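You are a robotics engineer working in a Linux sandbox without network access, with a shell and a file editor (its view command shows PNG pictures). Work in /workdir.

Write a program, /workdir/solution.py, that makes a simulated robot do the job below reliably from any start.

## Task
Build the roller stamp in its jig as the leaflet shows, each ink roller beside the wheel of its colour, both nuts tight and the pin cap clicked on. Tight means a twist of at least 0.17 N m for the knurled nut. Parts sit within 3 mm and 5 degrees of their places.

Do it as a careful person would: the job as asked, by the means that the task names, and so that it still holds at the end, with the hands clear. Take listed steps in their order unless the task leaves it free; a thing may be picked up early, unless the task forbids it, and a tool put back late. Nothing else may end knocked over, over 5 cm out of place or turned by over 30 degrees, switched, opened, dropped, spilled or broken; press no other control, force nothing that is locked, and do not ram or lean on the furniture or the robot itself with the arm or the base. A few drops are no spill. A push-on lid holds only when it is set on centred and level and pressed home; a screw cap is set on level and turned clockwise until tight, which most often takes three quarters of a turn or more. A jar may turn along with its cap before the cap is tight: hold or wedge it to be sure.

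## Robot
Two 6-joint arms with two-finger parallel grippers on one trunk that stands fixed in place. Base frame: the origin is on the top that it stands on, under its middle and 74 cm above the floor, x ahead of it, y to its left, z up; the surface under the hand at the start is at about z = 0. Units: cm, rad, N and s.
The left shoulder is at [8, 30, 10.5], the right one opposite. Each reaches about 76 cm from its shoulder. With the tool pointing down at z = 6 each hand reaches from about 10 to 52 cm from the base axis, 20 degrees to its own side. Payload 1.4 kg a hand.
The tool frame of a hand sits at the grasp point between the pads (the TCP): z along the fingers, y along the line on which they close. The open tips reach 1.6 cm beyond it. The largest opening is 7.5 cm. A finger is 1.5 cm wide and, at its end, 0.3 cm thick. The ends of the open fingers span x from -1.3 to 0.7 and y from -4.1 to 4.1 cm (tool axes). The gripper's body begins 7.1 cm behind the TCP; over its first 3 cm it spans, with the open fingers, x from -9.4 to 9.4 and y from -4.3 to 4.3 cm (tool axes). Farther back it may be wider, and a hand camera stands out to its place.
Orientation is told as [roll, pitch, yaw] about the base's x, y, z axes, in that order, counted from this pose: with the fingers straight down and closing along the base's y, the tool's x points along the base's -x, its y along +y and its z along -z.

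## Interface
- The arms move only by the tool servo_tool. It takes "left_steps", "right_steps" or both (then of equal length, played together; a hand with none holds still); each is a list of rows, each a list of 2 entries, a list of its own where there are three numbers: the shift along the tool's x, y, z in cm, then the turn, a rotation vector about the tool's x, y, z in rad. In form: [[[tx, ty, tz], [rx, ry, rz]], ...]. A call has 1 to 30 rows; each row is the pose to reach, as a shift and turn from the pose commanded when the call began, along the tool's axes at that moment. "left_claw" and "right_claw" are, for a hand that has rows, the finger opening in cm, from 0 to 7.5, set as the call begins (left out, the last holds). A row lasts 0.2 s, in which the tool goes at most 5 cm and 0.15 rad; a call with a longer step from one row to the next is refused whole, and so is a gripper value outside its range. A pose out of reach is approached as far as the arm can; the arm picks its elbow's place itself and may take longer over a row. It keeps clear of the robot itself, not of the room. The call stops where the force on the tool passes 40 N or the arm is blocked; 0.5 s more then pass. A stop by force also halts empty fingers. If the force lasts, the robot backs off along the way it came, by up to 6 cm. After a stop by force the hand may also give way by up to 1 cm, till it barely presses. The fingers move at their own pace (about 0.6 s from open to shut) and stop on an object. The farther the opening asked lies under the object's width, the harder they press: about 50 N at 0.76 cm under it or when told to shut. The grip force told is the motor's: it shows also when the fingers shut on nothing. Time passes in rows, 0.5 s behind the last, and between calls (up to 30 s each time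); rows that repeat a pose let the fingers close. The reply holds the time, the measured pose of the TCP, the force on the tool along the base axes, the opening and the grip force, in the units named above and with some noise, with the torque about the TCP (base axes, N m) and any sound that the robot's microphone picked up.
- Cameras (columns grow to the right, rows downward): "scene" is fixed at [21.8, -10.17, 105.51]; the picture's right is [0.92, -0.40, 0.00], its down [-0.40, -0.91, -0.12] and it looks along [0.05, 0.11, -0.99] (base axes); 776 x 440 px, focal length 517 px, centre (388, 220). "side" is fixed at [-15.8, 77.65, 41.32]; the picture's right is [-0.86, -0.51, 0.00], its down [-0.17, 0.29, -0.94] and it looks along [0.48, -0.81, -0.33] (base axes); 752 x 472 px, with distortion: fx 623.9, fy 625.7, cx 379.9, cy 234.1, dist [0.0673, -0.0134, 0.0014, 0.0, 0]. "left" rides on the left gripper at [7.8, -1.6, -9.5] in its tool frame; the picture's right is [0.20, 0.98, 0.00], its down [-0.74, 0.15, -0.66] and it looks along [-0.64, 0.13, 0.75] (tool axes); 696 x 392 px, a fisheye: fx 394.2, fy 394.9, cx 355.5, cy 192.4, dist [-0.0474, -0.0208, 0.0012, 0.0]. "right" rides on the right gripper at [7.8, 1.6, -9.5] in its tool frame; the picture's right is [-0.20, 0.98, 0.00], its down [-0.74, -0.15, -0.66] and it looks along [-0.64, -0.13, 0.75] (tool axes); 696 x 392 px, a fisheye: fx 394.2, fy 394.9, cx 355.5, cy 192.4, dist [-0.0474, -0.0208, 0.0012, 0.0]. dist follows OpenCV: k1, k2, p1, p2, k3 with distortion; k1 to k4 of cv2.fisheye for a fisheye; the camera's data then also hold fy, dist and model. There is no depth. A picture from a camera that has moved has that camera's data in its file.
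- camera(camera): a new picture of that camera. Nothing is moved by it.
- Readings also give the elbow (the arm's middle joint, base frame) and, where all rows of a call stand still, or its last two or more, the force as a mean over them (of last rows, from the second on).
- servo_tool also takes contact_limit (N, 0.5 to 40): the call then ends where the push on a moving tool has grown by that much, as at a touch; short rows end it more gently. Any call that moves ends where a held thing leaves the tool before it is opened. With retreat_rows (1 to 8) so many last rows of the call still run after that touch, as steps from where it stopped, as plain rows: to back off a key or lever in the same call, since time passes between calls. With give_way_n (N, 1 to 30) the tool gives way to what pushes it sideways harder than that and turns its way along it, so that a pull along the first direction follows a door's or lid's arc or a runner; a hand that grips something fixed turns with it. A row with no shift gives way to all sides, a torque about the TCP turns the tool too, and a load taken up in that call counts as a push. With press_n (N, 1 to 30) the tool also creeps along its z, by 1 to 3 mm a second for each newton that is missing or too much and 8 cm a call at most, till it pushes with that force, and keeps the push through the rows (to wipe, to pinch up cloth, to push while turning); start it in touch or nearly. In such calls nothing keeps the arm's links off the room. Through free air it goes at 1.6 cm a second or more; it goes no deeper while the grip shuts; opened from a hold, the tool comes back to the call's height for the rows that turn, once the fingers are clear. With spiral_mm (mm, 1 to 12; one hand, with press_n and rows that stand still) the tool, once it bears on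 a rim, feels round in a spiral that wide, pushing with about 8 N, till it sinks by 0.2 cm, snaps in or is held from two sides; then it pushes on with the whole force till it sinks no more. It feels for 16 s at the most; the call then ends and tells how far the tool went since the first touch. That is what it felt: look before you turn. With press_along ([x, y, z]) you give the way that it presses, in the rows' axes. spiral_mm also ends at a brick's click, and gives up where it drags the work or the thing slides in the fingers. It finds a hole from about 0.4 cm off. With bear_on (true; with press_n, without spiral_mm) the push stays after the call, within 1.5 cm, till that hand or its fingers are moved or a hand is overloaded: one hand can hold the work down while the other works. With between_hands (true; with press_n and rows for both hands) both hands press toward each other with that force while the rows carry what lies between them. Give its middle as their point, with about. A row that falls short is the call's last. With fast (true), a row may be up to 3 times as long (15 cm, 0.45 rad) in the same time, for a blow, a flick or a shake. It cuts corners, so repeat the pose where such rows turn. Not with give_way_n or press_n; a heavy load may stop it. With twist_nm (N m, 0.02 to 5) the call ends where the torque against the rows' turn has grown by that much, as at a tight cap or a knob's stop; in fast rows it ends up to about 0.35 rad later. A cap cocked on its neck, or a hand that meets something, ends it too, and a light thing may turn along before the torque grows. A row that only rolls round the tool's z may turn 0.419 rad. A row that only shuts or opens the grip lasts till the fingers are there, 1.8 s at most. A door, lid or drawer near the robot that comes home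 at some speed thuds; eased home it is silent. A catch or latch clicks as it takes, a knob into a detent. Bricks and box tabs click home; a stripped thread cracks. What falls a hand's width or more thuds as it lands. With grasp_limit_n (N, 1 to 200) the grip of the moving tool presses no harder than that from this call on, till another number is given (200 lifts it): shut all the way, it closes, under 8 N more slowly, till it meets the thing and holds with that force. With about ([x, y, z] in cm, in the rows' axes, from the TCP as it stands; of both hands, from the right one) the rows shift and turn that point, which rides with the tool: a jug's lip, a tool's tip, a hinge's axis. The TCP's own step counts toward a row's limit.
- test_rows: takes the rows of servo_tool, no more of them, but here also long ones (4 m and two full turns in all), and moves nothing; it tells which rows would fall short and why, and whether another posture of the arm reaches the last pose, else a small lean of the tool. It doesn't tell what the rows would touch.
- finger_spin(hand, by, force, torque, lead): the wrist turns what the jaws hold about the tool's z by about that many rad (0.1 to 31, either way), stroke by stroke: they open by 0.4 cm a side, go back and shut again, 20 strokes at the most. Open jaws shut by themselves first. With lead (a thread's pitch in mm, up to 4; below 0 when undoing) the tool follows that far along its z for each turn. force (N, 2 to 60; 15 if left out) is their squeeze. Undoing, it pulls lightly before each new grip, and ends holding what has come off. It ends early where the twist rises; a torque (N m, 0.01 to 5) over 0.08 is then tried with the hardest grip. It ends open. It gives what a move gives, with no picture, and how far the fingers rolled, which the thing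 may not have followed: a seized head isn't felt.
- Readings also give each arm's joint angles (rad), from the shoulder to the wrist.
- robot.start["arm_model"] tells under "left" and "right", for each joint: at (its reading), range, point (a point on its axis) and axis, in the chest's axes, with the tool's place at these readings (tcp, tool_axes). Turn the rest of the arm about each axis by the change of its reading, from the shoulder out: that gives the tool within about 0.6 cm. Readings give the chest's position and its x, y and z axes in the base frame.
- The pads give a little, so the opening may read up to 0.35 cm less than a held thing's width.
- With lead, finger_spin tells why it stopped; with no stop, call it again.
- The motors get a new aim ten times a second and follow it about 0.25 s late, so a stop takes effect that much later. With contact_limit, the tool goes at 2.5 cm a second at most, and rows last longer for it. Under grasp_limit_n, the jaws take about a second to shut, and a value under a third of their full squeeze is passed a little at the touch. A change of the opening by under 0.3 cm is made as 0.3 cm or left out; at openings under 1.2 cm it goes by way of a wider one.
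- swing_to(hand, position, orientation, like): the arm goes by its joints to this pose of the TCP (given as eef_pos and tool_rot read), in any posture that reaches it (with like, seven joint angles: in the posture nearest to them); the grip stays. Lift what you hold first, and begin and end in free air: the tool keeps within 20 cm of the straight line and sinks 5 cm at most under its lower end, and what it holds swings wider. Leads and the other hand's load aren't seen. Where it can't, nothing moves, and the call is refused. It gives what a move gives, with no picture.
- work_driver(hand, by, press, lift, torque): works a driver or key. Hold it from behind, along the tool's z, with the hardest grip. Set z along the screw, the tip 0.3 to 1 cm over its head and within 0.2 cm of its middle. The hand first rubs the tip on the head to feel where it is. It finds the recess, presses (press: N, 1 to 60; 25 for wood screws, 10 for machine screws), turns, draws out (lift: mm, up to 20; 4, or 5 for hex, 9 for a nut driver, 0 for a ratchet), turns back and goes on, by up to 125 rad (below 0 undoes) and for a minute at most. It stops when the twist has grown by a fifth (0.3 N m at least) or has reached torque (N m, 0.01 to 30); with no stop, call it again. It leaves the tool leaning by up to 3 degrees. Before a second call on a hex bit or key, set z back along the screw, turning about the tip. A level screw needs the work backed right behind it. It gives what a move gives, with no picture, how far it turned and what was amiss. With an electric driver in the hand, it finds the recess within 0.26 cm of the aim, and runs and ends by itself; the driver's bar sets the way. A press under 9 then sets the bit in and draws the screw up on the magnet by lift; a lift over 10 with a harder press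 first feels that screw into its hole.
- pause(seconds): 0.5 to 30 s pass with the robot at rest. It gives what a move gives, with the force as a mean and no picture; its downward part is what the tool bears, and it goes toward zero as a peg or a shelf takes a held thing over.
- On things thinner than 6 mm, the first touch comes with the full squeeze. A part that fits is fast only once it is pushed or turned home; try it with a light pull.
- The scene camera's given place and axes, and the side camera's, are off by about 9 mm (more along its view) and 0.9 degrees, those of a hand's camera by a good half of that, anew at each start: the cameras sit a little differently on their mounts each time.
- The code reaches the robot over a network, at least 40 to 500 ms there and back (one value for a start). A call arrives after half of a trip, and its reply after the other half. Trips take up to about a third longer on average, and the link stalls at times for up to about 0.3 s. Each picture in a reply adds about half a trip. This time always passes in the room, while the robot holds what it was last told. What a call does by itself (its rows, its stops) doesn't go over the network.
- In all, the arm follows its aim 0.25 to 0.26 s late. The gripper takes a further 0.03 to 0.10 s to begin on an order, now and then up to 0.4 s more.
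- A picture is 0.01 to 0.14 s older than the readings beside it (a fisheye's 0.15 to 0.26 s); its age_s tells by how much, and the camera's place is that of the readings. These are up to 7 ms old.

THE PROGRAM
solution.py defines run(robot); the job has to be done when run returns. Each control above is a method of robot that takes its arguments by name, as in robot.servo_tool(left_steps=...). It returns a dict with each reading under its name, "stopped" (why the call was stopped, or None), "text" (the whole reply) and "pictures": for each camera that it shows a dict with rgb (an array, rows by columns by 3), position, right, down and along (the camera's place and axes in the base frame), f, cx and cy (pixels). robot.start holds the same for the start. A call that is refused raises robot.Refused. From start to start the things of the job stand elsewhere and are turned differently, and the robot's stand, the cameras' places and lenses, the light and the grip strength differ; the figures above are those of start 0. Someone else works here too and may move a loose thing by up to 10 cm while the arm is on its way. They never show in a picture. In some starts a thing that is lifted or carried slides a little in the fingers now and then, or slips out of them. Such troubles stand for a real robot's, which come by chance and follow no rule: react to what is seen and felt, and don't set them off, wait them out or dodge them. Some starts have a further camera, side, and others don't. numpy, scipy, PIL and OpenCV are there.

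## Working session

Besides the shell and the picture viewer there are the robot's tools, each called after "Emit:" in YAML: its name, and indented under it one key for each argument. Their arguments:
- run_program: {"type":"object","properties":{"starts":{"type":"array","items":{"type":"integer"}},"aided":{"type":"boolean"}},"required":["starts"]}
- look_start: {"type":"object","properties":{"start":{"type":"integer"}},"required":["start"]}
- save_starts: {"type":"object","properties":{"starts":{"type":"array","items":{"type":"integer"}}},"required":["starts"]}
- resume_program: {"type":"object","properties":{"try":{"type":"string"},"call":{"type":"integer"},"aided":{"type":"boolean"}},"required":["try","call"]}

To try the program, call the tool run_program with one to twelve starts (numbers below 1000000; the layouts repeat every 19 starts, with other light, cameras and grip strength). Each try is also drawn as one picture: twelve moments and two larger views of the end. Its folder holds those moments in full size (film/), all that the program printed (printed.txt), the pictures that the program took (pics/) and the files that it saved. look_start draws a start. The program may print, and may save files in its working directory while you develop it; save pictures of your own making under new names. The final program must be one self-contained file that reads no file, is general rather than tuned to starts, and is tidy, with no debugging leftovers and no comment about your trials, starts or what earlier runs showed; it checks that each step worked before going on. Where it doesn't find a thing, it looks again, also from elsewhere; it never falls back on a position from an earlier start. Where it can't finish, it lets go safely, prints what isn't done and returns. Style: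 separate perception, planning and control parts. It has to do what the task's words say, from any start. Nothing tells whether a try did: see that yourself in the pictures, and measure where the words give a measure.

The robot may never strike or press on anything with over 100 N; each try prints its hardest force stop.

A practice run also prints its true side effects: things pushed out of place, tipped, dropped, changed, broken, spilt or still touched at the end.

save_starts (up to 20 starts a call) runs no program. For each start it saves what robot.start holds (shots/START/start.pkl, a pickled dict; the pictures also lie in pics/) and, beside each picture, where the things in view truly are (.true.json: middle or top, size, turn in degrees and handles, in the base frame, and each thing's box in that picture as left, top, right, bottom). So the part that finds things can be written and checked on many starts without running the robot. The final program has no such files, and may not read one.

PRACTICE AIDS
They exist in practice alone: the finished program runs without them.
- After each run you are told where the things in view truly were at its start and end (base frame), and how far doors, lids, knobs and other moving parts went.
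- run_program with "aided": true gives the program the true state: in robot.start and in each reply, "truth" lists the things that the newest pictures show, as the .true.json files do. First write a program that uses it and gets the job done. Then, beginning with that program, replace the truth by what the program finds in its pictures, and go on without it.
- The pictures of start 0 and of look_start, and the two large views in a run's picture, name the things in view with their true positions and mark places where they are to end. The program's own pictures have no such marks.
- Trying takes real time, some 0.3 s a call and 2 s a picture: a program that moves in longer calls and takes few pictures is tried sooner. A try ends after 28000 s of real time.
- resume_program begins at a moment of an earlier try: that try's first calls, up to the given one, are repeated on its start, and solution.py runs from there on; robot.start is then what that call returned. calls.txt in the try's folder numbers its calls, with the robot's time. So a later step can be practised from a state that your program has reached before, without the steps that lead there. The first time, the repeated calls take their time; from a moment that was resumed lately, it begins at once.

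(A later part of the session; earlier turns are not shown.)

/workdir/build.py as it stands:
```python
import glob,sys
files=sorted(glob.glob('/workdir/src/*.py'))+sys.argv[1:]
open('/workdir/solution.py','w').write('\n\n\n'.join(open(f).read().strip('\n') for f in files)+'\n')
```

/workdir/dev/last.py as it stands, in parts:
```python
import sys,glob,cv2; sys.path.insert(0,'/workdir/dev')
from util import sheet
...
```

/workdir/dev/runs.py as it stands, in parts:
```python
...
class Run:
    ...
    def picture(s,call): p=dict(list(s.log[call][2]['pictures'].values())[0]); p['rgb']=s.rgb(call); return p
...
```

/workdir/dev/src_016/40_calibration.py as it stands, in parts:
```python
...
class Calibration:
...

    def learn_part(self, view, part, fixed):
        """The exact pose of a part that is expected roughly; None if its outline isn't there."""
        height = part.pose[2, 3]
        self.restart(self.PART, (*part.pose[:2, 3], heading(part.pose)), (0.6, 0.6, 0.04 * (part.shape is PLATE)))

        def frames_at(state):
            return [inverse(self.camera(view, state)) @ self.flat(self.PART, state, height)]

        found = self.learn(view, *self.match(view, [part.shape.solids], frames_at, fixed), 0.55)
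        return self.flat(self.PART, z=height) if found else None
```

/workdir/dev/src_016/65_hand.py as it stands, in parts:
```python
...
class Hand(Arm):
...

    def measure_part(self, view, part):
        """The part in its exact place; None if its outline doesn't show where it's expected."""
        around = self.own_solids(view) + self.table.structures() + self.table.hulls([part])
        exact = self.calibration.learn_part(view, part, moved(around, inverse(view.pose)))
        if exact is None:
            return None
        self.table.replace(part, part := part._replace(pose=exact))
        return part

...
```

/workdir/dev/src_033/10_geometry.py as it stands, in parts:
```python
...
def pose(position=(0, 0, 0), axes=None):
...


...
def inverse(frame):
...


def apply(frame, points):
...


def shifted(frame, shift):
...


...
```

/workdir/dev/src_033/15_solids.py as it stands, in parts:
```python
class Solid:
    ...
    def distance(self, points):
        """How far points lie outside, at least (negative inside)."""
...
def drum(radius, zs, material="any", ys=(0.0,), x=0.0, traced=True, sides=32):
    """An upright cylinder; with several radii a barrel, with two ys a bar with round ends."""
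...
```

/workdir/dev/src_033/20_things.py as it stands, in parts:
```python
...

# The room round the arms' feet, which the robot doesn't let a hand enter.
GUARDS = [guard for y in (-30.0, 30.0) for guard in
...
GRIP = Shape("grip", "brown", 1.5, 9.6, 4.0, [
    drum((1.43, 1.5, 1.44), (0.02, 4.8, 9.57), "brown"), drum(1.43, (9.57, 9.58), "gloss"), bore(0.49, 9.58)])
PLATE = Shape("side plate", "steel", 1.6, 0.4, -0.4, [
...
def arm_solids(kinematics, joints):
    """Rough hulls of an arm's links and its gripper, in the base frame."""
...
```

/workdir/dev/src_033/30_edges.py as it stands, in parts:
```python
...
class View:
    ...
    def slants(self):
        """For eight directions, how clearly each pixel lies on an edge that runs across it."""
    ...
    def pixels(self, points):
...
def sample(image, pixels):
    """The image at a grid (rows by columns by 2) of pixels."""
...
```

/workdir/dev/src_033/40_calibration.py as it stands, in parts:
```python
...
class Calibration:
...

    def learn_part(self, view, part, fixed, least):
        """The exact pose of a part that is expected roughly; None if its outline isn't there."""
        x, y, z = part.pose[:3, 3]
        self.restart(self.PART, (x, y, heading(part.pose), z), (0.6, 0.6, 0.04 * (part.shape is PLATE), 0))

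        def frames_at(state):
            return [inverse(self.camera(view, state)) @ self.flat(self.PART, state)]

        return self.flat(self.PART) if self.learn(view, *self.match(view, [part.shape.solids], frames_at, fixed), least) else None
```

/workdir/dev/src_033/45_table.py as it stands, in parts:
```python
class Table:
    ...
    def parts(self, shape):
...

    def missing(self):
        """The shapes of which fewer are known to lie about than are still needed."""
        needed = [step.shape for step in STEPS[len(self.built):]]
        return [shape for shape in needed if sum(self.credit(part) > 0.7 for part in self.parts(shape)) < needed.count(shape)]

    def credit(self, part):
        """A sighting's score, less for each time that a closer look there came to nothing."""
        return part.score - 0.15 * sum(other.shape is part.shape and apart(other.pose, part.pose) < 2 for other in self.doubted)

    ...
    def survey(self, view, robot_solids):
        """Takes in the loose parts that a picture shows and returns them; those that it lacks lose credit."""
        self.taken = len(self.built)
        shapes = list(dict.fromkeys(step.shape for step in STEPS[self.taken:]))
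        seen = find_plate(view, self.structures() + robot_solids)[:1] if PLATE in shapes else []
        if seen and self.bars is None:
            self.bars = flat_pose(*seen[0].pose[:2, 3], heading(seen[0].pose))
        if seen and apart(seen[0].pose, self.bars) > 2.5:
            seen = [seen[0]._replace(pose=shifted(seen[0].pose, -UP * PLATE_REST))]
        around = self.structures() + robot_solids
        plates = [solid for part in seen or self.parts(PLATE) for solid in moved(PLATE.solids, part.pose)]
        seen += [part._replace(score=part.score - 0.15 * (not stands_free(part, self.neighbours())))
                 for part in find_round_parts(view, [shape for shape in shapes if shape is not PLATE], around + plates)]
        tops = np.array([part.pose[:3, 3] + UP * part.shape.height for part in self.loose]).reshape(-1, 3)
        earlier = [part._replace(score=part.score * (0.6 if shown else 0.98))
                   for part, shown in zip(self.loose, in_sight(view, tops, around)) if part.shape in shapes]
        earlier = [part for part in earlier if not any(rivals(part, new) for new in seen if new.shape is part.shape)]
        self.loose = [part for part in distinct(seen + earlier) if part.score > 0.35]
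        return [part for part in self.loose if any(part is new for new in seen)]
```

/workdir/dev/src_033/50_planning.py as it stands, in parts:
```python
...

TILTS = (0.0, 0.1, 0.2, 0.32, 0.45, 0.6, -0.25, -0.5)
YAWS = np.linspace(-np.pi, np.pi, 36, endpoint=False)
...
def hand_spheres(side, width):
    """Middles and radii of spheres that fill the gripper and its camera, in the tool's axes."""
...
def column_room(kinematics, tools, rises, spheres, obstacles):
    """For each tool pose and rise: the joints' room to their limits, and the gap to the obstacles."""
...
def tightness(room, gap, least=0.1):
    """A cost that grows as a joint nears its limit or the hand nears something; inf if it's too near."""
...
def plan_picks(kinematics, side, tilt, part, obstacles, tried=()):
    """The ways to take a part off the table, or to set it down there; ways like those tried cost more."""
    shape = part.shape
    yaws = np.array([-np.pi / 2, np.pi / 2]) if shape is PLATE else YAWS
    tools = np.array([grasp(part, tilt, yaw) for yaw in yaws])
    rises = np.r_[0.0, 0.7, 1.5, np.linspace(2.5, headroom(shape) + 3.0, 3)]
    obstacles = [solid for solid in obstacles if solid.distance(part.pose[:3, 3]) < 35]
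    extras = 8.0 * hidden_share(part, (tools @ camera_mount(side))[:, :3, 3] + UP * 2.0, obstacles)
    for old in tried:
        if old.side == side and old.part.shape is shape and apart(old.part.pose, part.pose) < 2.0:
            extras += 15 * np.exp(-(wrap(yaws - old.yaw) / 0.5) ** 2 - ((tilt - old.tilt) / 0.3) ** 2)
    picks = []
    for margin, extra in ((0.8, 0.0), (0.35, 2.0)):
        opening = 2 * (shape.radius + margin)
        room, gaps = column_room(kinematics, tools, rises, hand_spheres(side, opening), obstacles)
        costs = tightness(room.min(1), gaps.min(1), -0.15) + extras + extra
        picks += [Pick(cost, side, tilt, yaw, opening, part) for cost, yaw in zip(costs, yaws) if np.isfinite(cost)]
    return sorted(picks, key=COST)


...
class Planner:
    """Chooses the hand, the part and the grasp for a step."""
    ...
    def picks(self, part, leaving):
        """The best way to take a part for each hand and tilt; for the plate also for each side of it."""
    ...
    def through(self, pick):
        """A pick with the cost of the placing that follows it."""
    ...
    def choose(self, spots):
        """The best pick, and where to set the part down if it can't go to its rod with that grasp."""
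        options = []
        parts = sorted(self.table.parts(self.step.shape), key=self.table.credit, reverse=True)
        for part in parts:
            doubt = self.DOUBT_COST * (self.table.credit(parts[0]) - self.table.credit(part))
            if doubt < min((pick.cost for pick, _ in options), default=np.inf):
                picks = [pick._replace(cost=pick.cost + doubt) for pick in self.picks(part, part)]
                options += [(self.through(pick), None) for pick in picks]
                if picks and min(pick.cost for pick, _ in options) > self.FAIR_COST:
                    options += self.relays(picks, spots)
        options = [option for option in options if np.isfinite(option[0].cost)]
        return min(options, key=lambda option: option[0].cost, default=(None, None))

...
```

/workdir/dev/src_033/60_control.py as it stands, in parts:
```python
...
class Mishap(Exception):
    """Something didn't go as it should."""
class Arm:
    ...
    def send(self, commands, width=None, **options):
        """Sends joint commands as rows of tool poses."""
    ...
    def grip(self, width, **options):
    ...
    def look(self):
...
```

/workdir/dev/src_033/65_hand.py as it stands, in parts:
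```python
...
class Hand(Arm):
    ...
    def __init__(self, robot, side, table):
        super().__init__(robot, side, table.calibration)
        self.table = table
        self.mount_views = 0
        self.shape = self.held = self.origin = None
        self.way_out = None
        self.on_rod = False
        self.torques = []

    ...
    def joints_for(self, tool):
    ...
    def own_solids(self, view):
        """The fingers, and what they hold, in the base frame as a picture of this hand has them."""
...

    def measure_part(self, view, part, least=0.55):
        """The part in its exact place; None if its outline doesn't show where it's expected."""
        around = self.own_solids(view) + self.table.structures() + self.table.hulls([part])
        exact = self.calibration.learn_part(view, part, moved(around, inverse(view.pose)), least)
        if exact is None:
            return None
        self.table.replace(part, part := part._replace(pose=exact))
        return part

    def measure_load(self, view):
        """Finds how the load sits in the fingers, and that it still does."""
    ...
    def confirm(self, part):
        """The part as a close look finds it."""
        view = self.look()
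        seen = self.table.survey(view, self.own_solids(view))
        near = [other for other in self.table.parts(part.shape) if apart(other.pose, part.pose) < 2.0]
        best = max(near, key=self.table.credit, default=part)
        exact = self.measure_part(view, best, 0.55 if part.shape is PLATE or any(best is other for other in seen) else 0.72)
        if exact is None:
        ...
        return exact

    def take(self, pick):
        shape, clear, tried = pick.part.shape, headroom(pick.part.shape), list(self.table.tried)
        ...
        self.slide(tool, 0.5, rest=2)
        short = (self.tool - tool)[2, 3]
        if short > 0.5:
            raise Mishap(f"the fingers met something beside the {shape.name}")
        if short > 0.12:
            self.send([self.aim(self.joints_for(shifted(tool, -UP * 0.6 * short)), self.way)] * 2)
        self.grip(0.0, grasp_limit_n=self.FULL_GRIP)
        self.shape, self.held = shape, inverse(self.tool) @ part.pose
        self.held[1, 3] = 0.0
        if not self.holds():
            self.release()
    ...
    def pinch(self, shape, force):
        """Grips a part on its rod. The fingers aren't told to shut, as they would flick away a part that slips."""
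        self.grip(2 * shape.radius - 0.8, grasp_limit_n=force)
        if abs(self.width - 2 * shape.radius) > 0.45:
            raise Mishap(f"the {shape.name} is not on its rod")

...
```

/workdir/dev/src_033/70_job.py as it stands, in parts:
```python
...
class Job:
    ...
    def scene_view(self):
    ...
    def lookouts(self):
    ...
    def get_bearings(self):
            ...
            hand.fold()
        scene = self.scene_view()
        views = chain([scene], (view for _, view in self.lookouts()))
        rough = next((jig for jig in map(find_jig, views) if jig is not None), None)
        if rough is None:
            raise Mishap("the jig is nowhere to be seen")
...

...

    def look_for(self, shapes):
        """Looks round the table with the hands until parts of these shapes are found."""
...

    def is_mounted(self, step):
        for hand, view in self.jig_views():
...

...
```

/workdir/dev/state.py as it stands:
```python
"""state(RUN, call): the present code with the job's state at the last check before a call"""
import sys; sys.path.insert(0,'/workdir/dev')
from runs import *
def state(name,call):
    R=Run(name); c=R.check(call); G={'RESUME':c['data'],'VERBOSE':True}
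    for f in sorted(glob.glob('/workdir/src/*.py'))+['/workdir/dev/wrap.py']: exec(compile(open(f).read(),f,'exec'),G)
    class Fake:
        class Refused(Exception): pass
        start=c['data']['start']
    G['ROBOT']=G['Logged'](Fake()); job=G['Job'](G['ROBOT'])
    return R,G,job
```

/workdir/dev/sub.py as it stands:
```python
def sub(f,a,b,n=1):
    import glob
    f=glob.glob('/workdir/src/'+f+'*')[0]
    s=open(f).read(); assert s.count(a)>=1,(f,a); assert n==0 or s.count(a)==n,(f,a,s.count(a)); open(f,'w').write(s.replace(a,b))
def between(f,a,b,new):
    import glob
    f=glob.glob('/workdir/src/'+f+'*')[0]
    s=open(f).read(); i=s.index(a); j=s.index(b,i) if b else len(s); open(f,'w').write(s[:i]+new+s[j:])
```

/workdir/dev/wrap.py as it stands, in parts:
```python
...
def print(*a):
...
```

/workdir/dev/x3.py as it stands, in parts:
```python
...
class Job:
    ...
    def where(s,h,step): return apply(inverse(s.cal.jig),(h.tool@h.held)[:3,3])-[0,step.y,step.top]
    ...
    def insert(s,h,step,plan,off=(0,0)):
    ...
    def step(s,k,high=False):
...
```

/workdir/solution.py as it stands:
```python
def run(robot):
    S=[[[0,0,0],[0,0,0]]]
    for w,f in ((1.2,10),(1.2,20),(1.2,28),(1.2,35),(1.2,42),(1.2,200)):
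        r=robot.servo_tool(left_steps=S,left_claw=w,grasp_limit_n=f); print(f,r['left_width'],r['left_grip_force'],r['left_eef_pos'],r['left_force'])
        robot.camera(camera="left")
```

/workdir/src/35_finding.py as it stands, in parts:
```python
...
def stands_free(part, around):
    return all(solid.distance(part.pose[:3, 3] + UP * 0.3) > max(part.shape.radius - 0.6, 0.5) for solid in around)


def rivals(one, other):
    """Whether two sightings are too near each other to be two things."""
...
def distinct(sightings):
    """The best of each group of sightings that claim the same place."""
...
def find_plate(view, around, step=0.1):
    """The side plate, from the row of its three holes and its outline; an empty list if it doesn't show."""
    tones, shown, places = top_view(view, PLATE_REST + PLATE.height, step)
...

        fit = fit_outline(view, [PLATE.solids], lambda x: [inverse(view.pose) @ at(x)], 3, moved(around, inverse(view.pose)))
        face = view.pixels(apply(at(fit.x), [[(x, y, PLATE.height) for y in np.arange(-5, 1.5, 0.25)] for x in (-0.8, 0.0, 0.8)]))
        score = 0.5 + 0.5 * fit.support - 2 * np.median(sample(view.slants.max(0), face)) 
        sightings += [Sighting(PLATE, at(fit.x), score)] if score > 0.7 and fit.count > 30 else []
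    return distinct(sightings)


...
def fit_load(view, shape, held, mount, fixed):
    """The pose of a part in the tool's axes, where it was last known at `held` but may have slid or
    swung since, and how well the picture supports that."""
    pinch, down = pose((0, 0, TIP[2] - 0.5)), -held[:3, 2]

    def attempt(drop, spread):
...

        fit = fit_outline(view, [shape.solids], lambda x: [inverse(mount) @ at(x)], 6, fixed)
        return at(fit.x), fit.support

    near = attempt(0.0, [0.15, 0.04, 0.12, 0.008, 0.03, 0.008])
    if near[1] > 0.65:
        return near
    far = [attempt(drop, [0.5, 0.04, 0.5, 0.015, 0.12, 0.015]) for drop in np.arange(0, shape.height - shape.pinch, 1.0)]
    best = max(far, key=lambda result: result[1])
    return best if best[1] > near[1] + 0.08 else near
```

```bash
cd /workdir; cat > /tmp/p.py <<'E'
import sys; sys.path.insert(0,'/workdir/dev')
from sub import *
between('35','        face = view.pixels(','    return distinct(sightings)','''        face = view.pixels(apply(at(fit.x), [[(x, y, PLATE.height) for y in np.arange(-5, 1.5, 0.25)] for x in (-0.8, 0, 0.8)]))
        merit = fit.support - sample(view.slants.max(0), face).mean()
        sightings += [Sighting(PLATE, at(fit.x), 0.6 + 0.4 * merit)] if merit > 0.38 and fit.count > 30 else []
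''')
sub('35','from the row of its three holes and its outline;','from the row of its three holes, its outline and its plain face;')
sub('35','''    return all(solid.distance(part.pose[:3, 3] + UP * 0.3) > max(part.shape.radius - 0.6, 0.5) for solid in around)''',
'''    points = part.pose[:3, 3] + np.outer([0.3, PLATE_REST], UP)
    return all(solid.distance(points).min() > max(part.shape.radius - 0.6, 0.5) for solid in around)''')
sub('35','''    swung since, and how well the picture supports that."""''','''    swung since, and how well the picture supports that. If too little of it could show, it stays as known."""''')
sub('35','''        return at(fit.x), fit.support

    near = attempt(0.0, [0.15, 0.04, 0.12, 0.008, 0.03, 0.008])
    if near[1] > 0.65:
        return near
''','''        return at(fit.x), fit.support * (fit.count >= 15), fit.count

    near = attempt(0.0, [0.15, 0.04, 0.12, 0.008, 0.03, 0.008])
    if near[2] < 15:
        return held, 1.0
    if near[1] > 0.65:
        return near[:2]
''')
sub('35','    return best if best[1] > near[1] + 0.08 else near','    return (best if best[1] > near[1] + 0.08 else near)[:2]')
sub('20','drum((1.43, 1.5, 1.44), (0.02, 4.8, 9.57), "brown")','drum((1.42, 1.45, 1.43), (0.02, 4.8, 9.57), "brown")')
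# confirm
sub('65','def measure_part(self, view, part, least=0.55):','def measure_part(self, view, part):')
sub('65','inverse(view.pose)), least)','inverse(view.pose)))')
sub('40','def learn_part(self, view, part, fixed, least):','def learn_part(self, view, part, fixed):')
sub('40','frames_at, fixed), least) else None','frames_at, fixed), 0.42) else None')
sub('65','        seen = self.table.survey(view, self.own_solids(view))','        self.table.survey(view, self.own_solids(view))')
sub('65','''        best = max(near, key=self.table.credit, default=part)
        exact = self.measure_part(view, best, 0.55 if part.shape is PLATE or any(best is other for other in seen) else 0.72)''',
'''        exact = self.measure_part(view, max(near, key=self.table.credit, default=part))''')
# take
between('65','        short = (self.tool - tool)[2, 3]\n','        self.shape, self.held = shape, inverse','''        short = (self.tool - tool)[2, 3]
        bearing = self.reply[f"{self.side}_force"][2] > 4.5
        if short > (0.4 if bearing else 0.9):
            raise Mishap(f"the fingers met something beside the {shape.name}")
        if short > 0.12 and not bearing:
            self.send([self.aim(self.joints_for(shifted(tool, -UP * 0.6 * short)), self.way)] * 2)
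        for force in (self.LIGHT_GRIP, 22, self.FULL_GRIP):
            self.squeeze(shape, force)
''')
sub('65','''        """Grips a part on its rod. The fingers aren't told to shut, as they would flick away a part that slips."""
        self.grip(2 * shape.radius - 0.8, grasp_limit_n=force)
''','''        """Grips a part on its rod."""
        self.squeeze(shape, force)
''')
sub('65','''    def take(self, pick):''','''    def squeeze(self, shape, force):
        """Closes on a part. The fingers aren't told to shut, as they would flick away a part that slips."""
        self.grip(2 * shape.radius - 0.8, grasp_limit_n=force)

    def take(self, pick):''')
E
python /tmp/p.py; python - <<'E'
import sys,glob; sys.path.insert(0,'/workdir/dev')
from runs import *
# force and shortfall at the end of the descent of each pick; x offsets of loads
import re
rows=[]
for d in sorted(glob.glob('runs/028_*')):
    R=Run(d.split('/')[-1]); name=None
    for l in open(d+'/lines.txt'):
        if ' take ' in l and 'tilt' in l: name=l.split('take ')[1].split(' tilt')[0]; tilt=l.split('tilt ')[1].split()[0]
        if 'slide take err' in l:
            c=int(l.split()[0]); e=[float(x) for x in l.split('[')[1].split(']')[0].split()]
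            nxt=[R.log[k][1] for k in (c+1,c+2)]
            if any('grasp_limit_n' in a for a in nxt) or e[2]>0.4:
                s='left' if 'left_steps' in R.log[c][1] else 'right'; r=R.log[c][2]
                rows.append((e[2],r[s+'_force'][2],r.get(s+'_mean force',[0,0,0])[2],name,tilt,d[-7:],c))
rows.sort()
for r in rows[::12]+rows[-22:]: print(r)
print(np.percentile([r[2] for r in rows],[0,10,50,90,97,100]))
E
```

```text
(-0.26, 2.4, 2.26, 'green roller left', '0.10', 'start11', 391)
(-0.11, 3.0, 2.75, 'grip right', '0.32', '_start9', 470)
(-0.07, 2.9, 2.35, 'grip right', '0.45', '_start5', 508)
(-0.05, 3.0, 2.79, 'yellow roller right', '0.60', '_start6', 363)
(-0.04, 3.8, 2.18, 'nut left', '0.00', 'start11', 540)
(-0.01, 1.8, 2.41, 'blue roller left', '0.45', '_start7', 394)
(0.0, 2.4, 2.29, 'nut left', '0.45', '_start7', 537)
(0.01, 2.7, 2.78, 'nut right', '0.32', '_start1', 662)
(0.02, 5.5, 4.6, 'spacer left', '0.00', '_start2', 172)
(0.04, 2.1, 2.49, 'red wheel left', '0.00', '_start2', 41)
(0.05, 3.0, 2.33, 'yellow wheel left', '0.00', '_start7', 97)
(0.06, 6.4, 5.68, 'spacer left', '0.00', '_start2', 122)
(0.08, 5.0, 3.9, 'spacer right', '0.45', '_start6', 271)
(0.1, 2.1, 2.45, 'yellow roller left', '0.10', 'start11', 362)
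(0.11, 5.1, 4.05, 'spacer left', '0.00', 'start13', 77)
(0.13, 2.5, 2.78, 'spacer left', '0.10', '_start9', 238)
(0.16, 2.8, 2.06, 'yellow wheel left', '0.00', 'start11', 98)
(0.24, 2.8, 2.51, 'pin cap left', '0.60', '_start2', 675)
(0.44, -3.0, 0, 'pin cap left', '0.20', '_start7', 753)
(0.58, -2.8, 0, 'spacer left', '0.10', '_start9', 241)
(0.43, -3.0, 0, 'red roller left', '0.20', '_start5', 353)
(0.43, -2.7, 0, 'spacer left', '0.32', 'start12', 73)
(0.44, -3.0, 0, 'pin cap left', '0.20', '_start7', 753)
(0.44, -2.9, 0, 'red roller right', '0.60', '_start7', 307)
(0.45, -3.1, 0, 'green roller right', '0.60', '_start9', 367)
(0.46, -3.7, 0, 'spacer left', '0.00', '_start1', 204)
(0.48, -2.0, 0, 'pin cap left', '0.60', '_start2', 678)
(0.49, -3.3, 0, 'spacer left', '0.00', 'start11', 186)
(0.52, -3.9, 0, 'spacer left', '0.00', '_start0', 126)
(0.53, -2.3, 0, 'pin cap left', '0.20', '_start4', 855)
(0.53, 0.7, 1.02, 'spacer left', '0.20', 'start11', 242)
(0.54, -2.6, 0, 'spacer left', '0.00', 'start11', 127)
(0.55, -2.1, 0, 'spacer left', '0.32', 'start10', 124)
(0.58, -3.2, 0, 'spacer left', '0.00', '_start5', 77)
(0.58, -2.8, 0, 'spacer left', '0.10', '_start9', 241)
(0.58, -2.7, 0, 'side plate left', '0.20', '_start9', 498)
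(0.59, -3.0, 0, 'spacer left', '0.00', '_start0', 179)
(0.61, -2.8, 0, 'purple roller left', '0.32', '_start0', 416)
(0.63, -1.9, 0, 'yellow wheel left', '0.00', 'start11', 101)
(0.69, -4.3, 0, 'nut left', '0.00', 'start11', 542)
(0.91, -3.2, 0, 'spacer left', '0.00', 'start11', 277)
(0.92, -3.2, 0, 'pin cap left', '0.60', '_start0', 690)
[0.    0.945 2.7   5.28  6.518 8.95 ]
```

```bash
cd /workdir; python - <<'E'
import glob,re,numpy as np
rows=[]
for d in sorted(glob.glob('runs/028_*')):
    first=False
    for l in open(d+'/lines.txt'):
        if ' take ' in l and 'tilt' in l: name=l.split('take ')[1].split(' tilt')[0]; tilt=l.split('tilt ')[1].split()[0]; first=True
        if 'held shift' in l:
            a,b=[[float(x) for x in s.split(']')[0].split()] for s in l.split('[')[1:3]]
            rows.append((first,a,b,name,tilt,d[-7:],l.split()[0],l.split()[-1])); first=False
for f in (True,False):
    rs=[r for r in rows if r[0]==f]; print(f,len(rs),np.std([r[1] for r in rs],0),np.mean([r[1] for r in rs],0))
    for r in sorted(rs,key=lambda r:-np.linalg.norm(r[1]))[:10]: print(r[1:])
E
```

```text
True 208 [0.07556198 0.00989778 0.04695292] [ 0.02120192  0.00173077 -0.00451923]
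([0.35, 0.01, -0.21], [-0.0, 0.01, 0.0], 'grip right', '0.32', '_start7', '453', '2.84')
([0.34, 0.01, -0.07], [-0.0, 0.02, 0.0], 'grip right', '0.45', '_start0', '447', '2.86')
([0.23, 0.03, -0.2], [-0.01, 0.03, 0.01], 'grip right', '0.45', '_start5', '511', '2.78')
([0.27, 0.0, -0.14], [-0.0, 0.02, 0.0], 'grip right', '0.32', '_start2', '415', '2.81')
([0.26, -0.01, -0.11], [-0.0, 0.08, 0.0], 'red roller right', '0.60', '_start4', '354', '2.26')
([0.13, 0.04, -0.24], [-0.01, 0.03, 0.0], 'grip right', '0.45', 'start11', '483', '2.79')
([0.23, -0.02, -0.15], [0.0, 0.07, -0.0], 'yellow roller right', '0.60', '_start7', '335', '2.30')
([0.19, 0.02, -0.15], [-0.0, 0.01, 0.0], 'grip right', '0.45', 'start12', '505', '2.81')
([0.21, 0.01, -0.11], [-0.0, 0.01, 0.0], 'grip right', '0.32', '_start4', '588', '2.85')
([0.21, 0.01, -0.05], [-0.0, 0.02, 0.0], 'grip right', '0.32', '_start1', '511', '2.76')
False 240 [0.04260035 0.00530723 0.05522981] [0.00254167 0.001      0.00095833]
([0.54, 0.01, 0.79], [-0.0, 0.0, 0.0], 'pin cap left', '0.60', '_start0', '694', '1.29')
([0.26, 0.0, 0.03], [-0.0, -0.01, 0.0], 'spacer left', '0.00', 'start12', '106', '1.77')
([0.07, 0.01, -0.19], [0.0, 0.02, -0.0], 'grip right', '0.45', '_start0', '450', '2.86')
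([0.14, -0.0, -0.04], [-0.0, -0.01, 0.0], 'yellow wheel left', '0.00', 'start10', '99', '4.63')
([0.11, 0.01, -0.07], [0.0, 0.06, -0.0], 'yellow roller right', '0.60', '_start0', '329', '2.35')
([0.05, 0.0, -0.06], [0.0, 0.0, -0.0], 'green roller right', '0.60', '_start4', '443', '2.30')
([0.04, -0.0, -0.04], [0.0, -0.0, -0.0], 'green roller right', '0.60', '_start0', '355', '2.28')
([-0.05, -0.0, 0.02], [0.0, 0.0, -0.0], 'side plate left', '0.20', '_start6', '553', '3.08')
([-0.01, -0.01, 0.05], [0.0, 0.0, -0.0], 'nut right', '0.32', '_start1', '668', '2.33')
([0.01, -0.0, -0.05], [0.0, -0.0, -0.0], 'green roller right', '0.60', '_start1', '394', '2.33')
```

```bash
cd /workdir; cat > /tmp/p.py <<'E'
import sys; sys.path.insert(0,'/workdir/dev')
from sub import *
sub('65','''self.reply[f"{self.side}_force"][2] > 4.5''','''self.reply[f"{self.side}_mean force"][2] > 4.5''')
sub('65','''        self.way_out = None
        self.measure_load(self.look())
''','''        self.way_out, meant = None, self.held
        self.measure_load(self.look())
        if abs((self.held - meant)[0] @ [0, 0, shape.pinch, 1]) > 0.55:
            raise Mishap(f"the {shape.name} has slid to the fingers' edge")
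''')
sub('50','0.6, -0.25, -0.5)','0.6, -0.25, -0.45, -0.6)')
sub('50','''    obstacles = [solid for solid in obstacles if solid.distance(part.pose[:3, 3]) < 35]
''','''    obstacles = [solid for solid in obstacles if solid not in GUARDS and solid.distance(part.pose[:3, 3]) < 35]
''')
sub('50','''        costs = tightness(room.min(1), gaps.min(1), -0.15) + extras + extra
''','''        leeway = column_room(kinematics, tools, rises[::2], hand_spheres(side, opening), GUARDS)[1].min(1)
        costs = tightness(room.min(1), gaps.min(1), -0.15) + extras + extra
        costs += np.where(leeway > -0.9, 10 * np.maximum(0.8 - leeway, 0), np.inf)
''')
sub('20',"# The room round the arms' feet, which the robot doesn't let a hand enter.","# Roughly the room round the arms' feet that the robot doesn't let a hand enter.")
sub('50','''        parts = sorted(self.table.parts(self.step.shape), key=self.table.credit, reverse=True)
''','''        parts = sorted((part for part in self.table.parts(self.step.shape) if part.score > 0.6), key=self.table.credit, reverse=True)
''')
between('70','    def look_for(self, shapes):','    def is_mounted','''    def look_for(self, shape):
        """Looks over the table, also with the hands while a part is missing; returns the scene picture."""
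        scene, arms = self.scene_view(), self.arm_solids()
        self.table.survey(scene, arms)
        if self.table.lacks(shape):
            for hand, view in self.lookouts():
                self.table.survey(view, hand.own_solids(view))
                if not self.table.lacks(shape):
                    break
            self.table.survey(scene, arms)
        return scene

''')
sub('70','''            scene = self.scene_view()
            self.table.survey(scene, self.arm_solids())
            self.look_for([step.shape])
''','''            scene = self.look_for(step.shape)
''')
between('45','    def missing(self):','    def credit','''    def lacks(self, shape):
        """Whether no part of this shape is surely known to lie about."""
        return all(self.credit(part) < 0.7 for part in self.parts(shape))

''')
E
python /tmp/p.py; grep -n "missing" src/*.py dev/*.py | head; cat > /tmp/t.py <<'E'
import sys,time; sys.path.insert(0,'/workdir/dev')
from state import *
R,G,job=state('028_start5',770); globals().update({k:v for k,v in G.items() if k not in('print',)})
T=job.table; print(job.index,[(p.shape.name,p.pose[:2,3].round(1),round(p.score,2)) for p in T.loose])
T.tried=[]; t=time.time()
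P=Planner(T,STEPS[-1]); part=max(T.parts(CAP),key=T.credit)
for p in P.picks(part,part): print(p[:5],P.through(p).cost)
pick,way=P.choose([np.array([24,0,0.]),np.array([20,-8,0.])]); print(pick[:5],way and way[:5],time.time()-t)
E
python /tmp/t.py; grep "== 21" runs/028_start5/lines.txt | head -3;  sed -n '/== 21/,$p' runs/028_start5/lines.txt | head -12 | cut -c1-150
```

```text
src/70_job.py:75:        """Looks over the table, also with the hands while a part is missing; returns the scene picture."""
20 [('pin cap', array([ 12.3, -24.5]), 0.9), ('pin cap', array([-1.4, 21.2]), 0.61)]
(np.float64(10.84840353208443), 'left', -0.6, np.float64(0.5235987755982987), 2.0999999999999996) 17.04087419166391
(np.float64(12.993373456902464), 'right', -0.25, np.float64(-0.1745329251994332), 2.0999999999999996) 18.28511991632043
(np.float64(10.730764913402698), 'right', -0.45, np.float64(0.0), 2.0999999999999996) 16.389422134025182
(np.float64(8.317144579847707), 'right', -0.6, np.float64(0.17453292519943275), 3.0) 14.542585525778652
(np.float64(14.542585525778652), 'right', -0.6, np.float64(0.17453292519943275), 3.0) None 3.7681782245635986
 775  1662 == 21 mounting the pin cap
 785  1720 == 21 mounting the pin cap
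 791  1749 == 21 mounting the pin cap
 775  1662 == 21 mounting the pin cap
 778  1670 take pin cap left tilt -0.25 yaw 2.62 [-1.39 21.16] score 0.60 cost 18.16
 782  1704     near
 782  1704     part 0.00/43 x2 0 LOW
 782  1704 !! mounting the pin cap: the pin cap is not where it was seen
 785  1720 == 21 mounting the pin cap
 786  1720 take pin cap right tilt -0.50 yaw 0.17 [ 12.26 -24.48] score 0.92 cost 22.71
 789  1743     near pin cap(12.0,-24.6)93 pin cap(28.4,-2.4)73 pin cap(28.7,2.5)73 pin cap(28.4,-0.8)70 pin cap(28.7,-5.5)63
 789  1743     part 1.00/28 x2 0 
 789  1743 !! mounting the pin cap: there is no room to take the pin cap
 791  1749 == 21 mounting the pin cap
 792  1749 take pin cap right tilt 0.60 yaw 0.00 [28.4  -0.82] score 0.42 cost 26.56
```

```bash
cd /workdir; cat > /tmp/p.py <<'E'
import sys; sys.path.insert(0,'/workdir/dev')
from sub import *
between('70','    def look_for(self, shape):','    def is_mounted','''    def look_for(self, shape):
        """Looks over the table, also with the hands while a part is missing; returns the scene picture.
        The tall grip is always looked for, as it may stand in the arms' way."""
        scene, arms, shapes = self.scene_view(), self.arm_solids(), (shape, GRIP)
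        self.table.survey(scene, arms)
        if self.table.lacks(shapes):
            for hand, view in self.lookouts():
                self.table.survey(view, hand.own_solids(view))
                if not self.table.lacks(shapes):
                    break
            self.table.survey(scene, arms)
        return scene

''')
between('45','    def lacks(self, shape):','    def credit','''    def needed(self):
        return list(dict.fromkeys(step.shape for step in STEPS[len(self.built):]))

    def lacks(self, shapes):
        """Whether one of these shapes is still needed and not surely known to lie about."""
        return any(all(self.credit(part) < 0.7 for part in self.parts(shape)) for shape in shapes if shape in self.needed())

''')
sub('45','''        shapes = list(dict.fromkeys(step.shape for step in STEPS[self.taken:]))
''','''        shapes = self.needed()
''')
between('45','        earlier = [part for part in earlier if not any(rivals','XXXX' and None,'''        before = [[part for part in self.parts(new.shape) if rivals(part, new)] for new in seen]
        seen = [new._replace(score=max([new.score] + [0.98 * part.score for part in same])) for new, same in zip(seen, before)]
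        earlier = [part for part in earlier if not any(rivals(part, new) for new in seen if new.shape is part.shape)]
        self.loose = [part for part in distinct(seen + earlier) if part.score > 0.35]
        return [part for part in self.loose if any(part is new for new in seen)]
''')
E
python /tmp/p.py; tail -25 src/45_table.py; grep -n "survey" src/*.py
```

```text
    def replace(self, part, *others):
        self.loose = [other for other in self.loose if other is not part] + list(others)

    def survey(self, view, robot_solids):
        """Takes in the loose parts that a picture shows and returns them; those that it lacks lose credit."""
        self.taken = len(self.built)
        shapes = self.needed()
        seen = find_plate(view, self.structures() + robot_solids)[:1] if PLATE in shapes else []
        if seen and self.bars is None:
            self.bars = flat_pose(*seen[0].pose[:2, 3], heading(seen[0].pose))
        if seen and apart(seen[0].pose, self.bars) > 2.5:
            seen = [seen[0]._replace(pose=shifted(seen[0].pose, -UP * PLATE_REST))]
        around = self.structures() + robot_solids
        plates = [solid for part in seen or self.parts(PLATE) for solid in moved(PLATE.solids, part.pose)]
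        seen += [part._replace(score=part.score - 0.15 * (not stands_free(part, self.neighbours())))
                 for part in find_round_parts(view, [shape for shape in shapes if shape is not PLATE], around + plates)]
        tops = np.array([part.pose[:3, 3] + UP * part.shape.height for part in self.loose]).reshape(-1, 3)
        earlier = [part._replace(score=part.score * (0.6 if shown else 0.98))
                   for part, shown in zip(self.loose, in_sight(view, tops, around)) if part.shape in shapes]
        before = [[part for part in self.parts(new.shape) if rivals(part, new)] for new in seen]
        seen = [new._replace(score=max([new.score] + [0.98 * part.score for part in same])) for new, same in zip(seen, before)]
        earlier = [part for part in earlier if not any(rivals(part, new) for new in seen if new.shape is part.shape)]
        self.loose = [part for part in distinct(seen + earlier) if part.score > 0.35]
        return [part for part in self.loose if any(part is new for new in seen)]
src/45_table.py:62:    def survey(self, view, robot_solids):
src/65_hand.py:129:        self.table.survey(view, self.own_solids(view))
src/70_job.py:72:        self.table.survey(scene, self.arm_solids())
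src/70_job.py:78:        self.table.survey(scene, arms)
src/70_job.py:81:                self.table.survey(view, hand.own_solids(view))
src/70_job.py:84:            self.table.survey(scene, arms)
```

```bash
cd /workdir; (timeout 280 python dev/replay.py 028_start13 530 533 2>&1 | cut -c1-160 | tail -12) & (timeout 280 python dev/replay.py 028_start12 60 80 2>&1 | cut -c1-160 | tail -22 > /tmp/o2); wait; cat /tmp/o2
```

```text
   0     0 == 16 mounting the side plate
 533  1008 NEW nut [44.8  4.6] 0.94
 533  1008 NEW nut [44.44 14.12] 0.94
 533  1008 NEW pin cap [8.17 2.91] 0.94
 533  1008 NEW side plate [43.77 27.39] 0.832716
 533  1008 take side plate left tilt 0.00 yaw -1.57 [43.77 27.39] score 0.83 cost 0.69
 533  1008     land take err [-28.37  16.77  11.6 ]
  62   158 NEW nut [45.77 -6.63] 0.92
  62   158 NEW spacer [28.1  12.89] 0.88
  62   158 NEW spacer [ 29.94 -32.55] 0.87
  62   158 NEW spacer [47.94  4.35] 0.87
  62   158 NEW yellow roller [ 34.66 -24.58] 0.85
  62   158 NEW green roller [ 36.27 -15.36] 0.85
  62   158 NEW red roller [ 28.57 -22.37] 0.85
  62   158 NEW spacer [47.03 20.05] 0.85
  62   158 NEW grip [ 49.66 -23.41] 0.85
  62   158 NEW pin cap [ 13.63 -24.7 ] 0.84
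  62   158 NEW blue roller [ 11.11 -12.28] 0.82
  62   158 NEW purple roller [ 20.4  -10.19] 0.82
  62   158 take spacer left tilt 0.32 yaw 0.00 [47.94  4.35] score 0.87 cost 2.98
  65   172     near spacer(47.0,20.0)92 spacer(48.0,4.3)90 nut(45.7,-6.6)90
  65   172     part 1.00/60 x2 0 
  67   176     land take err [-0.26  0.04 -0.63]
  68   176     part 1.00/66 x2 0 
  71   182     slide take err [ 0.01 -0.05  0.06] z 1.83
  75   185     slide take err [0.27 0.35 0.54] z 5.31
  74   185     load 0.00/63 x2 0 LOW
  74   185     load 0.00/63 x2 0 LOW
  74   185 !! mounting the spacer: the spacer does not sit in the fingers as it should
```

```bash
cd /workdir; python build.py dev/wrap.py
```

```text
(no output)
```

Emit:
run_program:
  starts: [16,17,18,14]

```text
start 16: the program ran to its end; ended at 2032 s after 1087 calls; force stops 0; side effects: none; picture: runs/034_start16/film.png
truly, at the start (base frame, cm): red picture wheel middle [21.5, 17.3, 0.6], turned -12.0 degrees; red ink roller middle [28.4, -21.2, 1.0], turned 77.0 degrees; yellow picture wheel middle [36.6, 26.1, 0.6], turned -88.0 degrees; spacer ring middle [43.5, 17.8, 0.4], turned -150.0 degrees; yellow ink roller middle [36.4, -18.6, 1.0], turned 33.0 degrees; green picture wheel middle [15.5, 27.0, 0.6], turned 36.0 degrees; spacer ring middle [18.2, 4.8, 0.4], turned -159.0 degrees; green ink roller middle [38.6, -13.6, 1.0], turned -91.0 degrees; blue picture wheel middle [45.9, 24.8, 0.6], turned 128.0 degrees; spacer ring middle [33.6, -27.9, 0.4], turned 55.0 degrees; blue ink roller middle [11.4, -3.5, 1.0], turned 13.0 degrees; purple picture wheel middle [35.6, 34.3, 0.6], turned 140.0 degrees; spacer ring middle [11.9, -9.9, 0.4], turned -1.0 degrees; purple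 ink roller middle [22.9, -2.7, 1.0], turned -70.0 degrees; wooden grip middle [32.4, -34.0, 4.8], turned 112.0 degrees; side plate middle [44.0, 7.0, 1.3], turned -90.0 degrees
truly, at the end (base frame, cm): red picture wheel middle [34.0, 9.4, 2.5], turned 109.0 degrees; red ink roller middle [34.0, 5.6, 2.6], turned 101.0 degrees; yellow picture wheel middle [34.1, 9.3, 4.4], turned -137.0 degrees; spacer ring middle [34.0, 9.3, 3.5], turned -140.0 degrees; yellow ink roller middle [34.0, 5.7, 4.5], turned 64.0 degrees; green picture wheel middle [34.0, 9.3, 6.3], turned 106.0 degrees; spacer ring middle [34.1, 9.3, 5.4], turned -107.0 degrees; green ink roller middle [34.0, 5.7, 6.4], turned 11.0 degrees; blue picture wheel middle [34.0, 9.4, 8.2], turned 58.0 degrees; spacer ring middle [34.1, 9.3, 9.1], turned -147.0 degrees; blue ink roller middle [34.0, 5.6, 8.3], turned 3.0 degrees; purple picture wheel middle [34.0, 9.3, 10.1], turned 52.0 degrees; spacer ring middle [34.0, 9.3, 7.2], turned -2.0 degrees; purple ink roller middle [34.0, 5.6, 10.2], turned -99.0 degrees; wooden grip middle [32.4, -34.0, 4.8], turned 112.0 degrees; side plate middle [44.0, 7.0, 1.3], turned -90.0 degrees
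851 mounting the grip: no grip can be taken to its rod
877 mounting the grip: no grip can be taken to its rod
903 mounting the grip: no grip can be taken to its rod
929 mounting the grip: no grip can be taken to its rod
955 mounting the grip: no grip can be taken to its rod
981 mounting the grip: no grip can be taken to its rod
1007 mounting the grip: no grip can be taken to its rod
1033 mounting the grip: no grip can be taken to its rod
1059 mounting the grip: no grip can be taken to its rod
1085 mounting the grip: no grip can be taken to its rod
1087 Not done: mounting the grip, mounting the side plate, mounting the nut, tightening the nut, mounting the nut,

start 17: the program ran to its end; ended at 2031 s after 993 calls; force stops 0; side effects: none; picture: runs/034_start17/film.png
truly, at the start (base frame, cm): red picture wheel middle [29.1, 11.4, 0.6], turned 146.0 degrees; red ink roller middle [14.8, -18.6, 1.0], turned -57.0 degrees; yellow picture wheel middle [39.7, 19.3, 0.6], turned 113.0 degrees; spacer ring middle [26.3, -32.9, 0.4], turned 161.0 degrees; yellow ink roller middle [27.4, -27.3, 1.0], turned 51.0 degrees; green picture wheel middle [18.6, 18.4, 0.6], turned 105.0 degrees; spacer ring middle [15.4, -6.5, 0.4], turned -166.0 degrees; green ink roller middle [28.0, -21.5, 1.0], turned -80.0 degrees; blue picture wheel middle [41.6, 28.7, 0.6], turned -37.0 degrees; spacer ring middle [35.4, 10.1, 0.4], turned -18.0 degrees; blue ink roller middle [9.9, -18.4, 1.0], turned -110.0 degrees; purple picture wheel middle [26.8, 26.0, 0.6], turned -164.0 degrees; spacer ring middle [12.1, 1.6, 0.4], turned 127.0 degrees; purple ink roller middle [21.2, -11.4, 1.0], turned -154.0 degrees; wooden grip middle [1.7, -8.8, 4.8], turned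 23.0 degrees; side plate middle [39.0, 2.0, 1.3], turned -90.0 degrees
truly, at the end (base frame, cm): red picture wheel middle [29.1, 4.2, 2.5], turned 134.0 degrees; red ink roller middle [29.1, 0.5, 2.6], turned -99.0 degrees; yellow picture wheel middle [29.1, 4.1, 4.4], turned 100.0 degrees; spacer ring middle [29.1, 4.1, 7.2], turned -79.0 degrees; yellow ink roller middle [29.0, 0.5, 4.5], turned 81.0 degrees; green picture wheel middle [29.1, 4.1, 6.3], turned -167.0 degrees; spacer ring middle [29.1, 4.1, 5.4], turned -114.0 degrees; green ink roller middle [29.1, 0.5, 6.4], turned -70.0 degrees; blue picture wheel middle [29.1, 4.1, 8.2], turned 131.0 degrees; spacer ring middle [29.1, 4.1, 3.5], turned 78.0 degrees; blue ink roller middle [29.1, 0.5, 8.3], turned 142.0 degrees; purple picture wheel middle [29.1, 4.1, 10.1], turned -82.0 degrees; spacer ring middle [29.1, 4.1, 9.1], turned 114.0 degrees; purple ink roller middle [29.1, 0.5, 10.2], turned -141.0 degrees; wooden grip middle [28.9, -8.4, 6.4], turned 83.0 degrees; side plate middle [29.0, -2.0, 11.2], turned -91.0 degrees
66 mounting the spacer: the spacer is not where it was seen
496 mounting the grip: the grip does not sit in the fingers as it should
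993 The stamp is built.

start 18: the program ran to its end; ended at 601 s after 302 calls; force stops 0; side effects: none; picture: runs/034_start18/film.png
truly, at the start (base frame, cm): red picture wheel middle [22.1, 34.7, 0.6], turned -126.0 degrees; red ink roller middle [34.7, 12.5, 1.0], turned 81.0 degrees; yellow picture wheel middle [36.5, 48.4, 0.6], turned 116.0 degrees; spacer ring middle [39.7, 65.3, 0.4], turned -16.0 degrees; yellow ink roller middle [30.7, 6.0, 1.0], turned -82.0 degrees; green picture wheel middle [24.1, 43.1, 0.6], turned 17.0 degrees; spacer ring middle [43.5, 23.1, 0.4], turned -162.0 degrees; green ink roller middle [45.2, 17.9, 1.0], turned 157.0 degrees; blue picture wheel middle [46.4, 65.4, 0.6], turned -123.0 degrees; spacer ring middle [18.6, 22.8, 0.4], turned -152.0 degrees; blue ink roller middle [14.4, 12.6, 1.0], turned -82.0 degrees; purple picture wheel middle [25.9, 51.3, 0.6], turned -115.0 degrees; spacer ring middle [13.4, 58.8, 0.4], turned -128.0 degrees; purple ink roller middle [24.6, 21.2, 1.0], turned 106.0 degrees; wooden grip middle [56.8, 5.9, 4.8], turned 115.0 degrees; side plate middle [44.0, 37.0, 1.3], turned -90.0 degrees
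truly, at the end (base frame, cm): red picture wheel middle [33.9, 39.3, 2.6], turned -82.0 degrees; red ink roller middle [34.7, 12.5, 1.0], turned 81.0 degrees; yellow picture wheel middle [33.9, 39.3, 4.4], turned 126.0 degrees; spacer ring middle [39.7, 65.3, 0.4], turned -16.0 degrees; yellow ink roller middle [30.7, 6.0, 1.0], turned -82.0 degrees; green picture wheel middle [34.0, 39.3, 6.3], turned 167.0 degrees; spacer ring middle [34.0, 39.3, 3.5], turned -54.0 degrees; green ink roller middle [45.2, 17.9, 1.0], turned 157.0 degrees; blue picture wheel middle [34.0, 39.4, 8.2], turned -104.0 degrees; spacer ring middle [34.0, 39.3, 5.4], turned 71.0 degrees; blue ink roller middle [14.4, 12.6, 1.0], turned -82.0 degrees; purple picture wheel middle [25.9, 51.3, 0.6], turned -115.0 degrees; spacer ring middle [34.0, 39.3, 7.3], turned 160.0 degrees; purple ink roller middle [24.6, 21.2, 1.0], turned 106.0 degrees; wooden grip middle [56.8, 5.9, 4.8], turned 115.0 degrees; side plate middle [44.0, 37.0, 1.3], turned -90.0 degrees
28 mounting the red wheel: the red wheel is not where it was seen
246 mounting the spacer: no spacer can be taken to its rod
252 mounting the spacer: no spacer can be taken to its rod
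258 mounting the spacer: no spacer can be taken to its rod
264 mounting the spacer: no spacer can be taken to its rod
270 mounting the spacer: no spacer can be taken to its rod
276 mounting the spacer: no spacer can be taken to its rod
282 mounting the spacer: no spacer can be taken to its rod
288 mounting the spacer: no spacer can be taken to its rod
294 mounting the spacer: no spacer can be taken to its rod
300 mounting the spacer: no spacer can be taken to its rod
302 Not done: mounting the spacer, mounting the purple wheel, mounting the red roller, mounting the yellow roller,

start 14: the program ran to its end; ended at 2166 s after 1024 calls; force stops 0; side effects: none; picture: runs/034_start14/film.png
truly, at the start (base frame, cm): red picture wheel middle [32.0, 12.6, 0.6], turned 53.0 degrees; red ink roller middle [24.6, -8.3, 1.0], turned 111.0 degrees; yellow picture wheel middle [44.0, 20.3, 0.6], turned 167.0 degrees; spacer ring middle [32.1, -25.8, 0.4], turned 35.0 degrees; yellow ink roller middle [41.2, -27.6, 1.0], turned -6.0 degrees; green picture wheel middle [9.6, 8.4, 0.6], turned -16.0 degrees; spacer ring middle [19.5, 7.0, 0.4], turned 42.0 degrees; green ink roller middle [43.2, -10.9, 1.0], turned -13.0 degrees; blue picture wheel middle [48.9, 29.4, 0.6], turned -43.0 degrees; spacer ring middle [46.6, -18.9, 0.4], turned -134.0 degrees; blue ink roller middle [12.7, -3.7, 1.0], turned 51.0 degrees; purple picture wheel middle [26.5, 24.3, 0.6], turned 171.0 degrees; spacer ring middle [25.9, -35.1, 0.4], turned 24.0 degrees; purple ink roller middle [18.4, -6.9, 1.0], turned 139.0 degrees; wooden grip middle [38.4, -34.0, 4.8], turned 113.0 degrees; side plate middle [44.0, 2.0, 1.3], turned -90.0 degrees
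truly, at the end (base frame, cm): red picture wheel middle [34.1, 4.2, 2.5], turned -84.0 degrees; red ink roller middle [34.1, 0.5, 2.6], turned 118.0 degrees; yellow picture wheel middle [34.1, 4.2, 4.4], turned 100.0 degrees; spacer ring middle [34.1, 4.2, 9.1], turned 68.0 degrees; yellow ink roller middle [34.0, 0.5, 4.5], turned 160.0 degrees; green picture wheel middle [34.1, 4.2, 6.3], turned -73.0 degrees; spacer ring middle [34.1, 4.2, 3.5], turned 13.0 degrees; green ink roller middle [34.1, 0.5, 6.4], turned 52.0 degrees; blue picture wheel middle [34.1, 4.2, 8.2], turned -120.0 degrees; blue ink roller middle [34.1, 0.5, 8.3], turned 86.0 degrees; purple picture wheel middle [34.1, 4.2, 10.1], turned 115.0 degrees; spacer ring middle [34.1, 4.2, 7.2], turned 146.0 degrees; purple ink roller middle [34.1, 0.5, 10.2], turned 154.0 degrees; wooden grip middle [33.9, -8.4, 6.4], turned 162.0 degrees; side plate middle [34.0, -2.1, 11.2], turned -91.0 degrees; knurled nut middle [33.9, -8.3, 12.2], turned 165.0 degrees
956 tightening the nut: the right hand can't get where it should
1024 The stamp is built.
```

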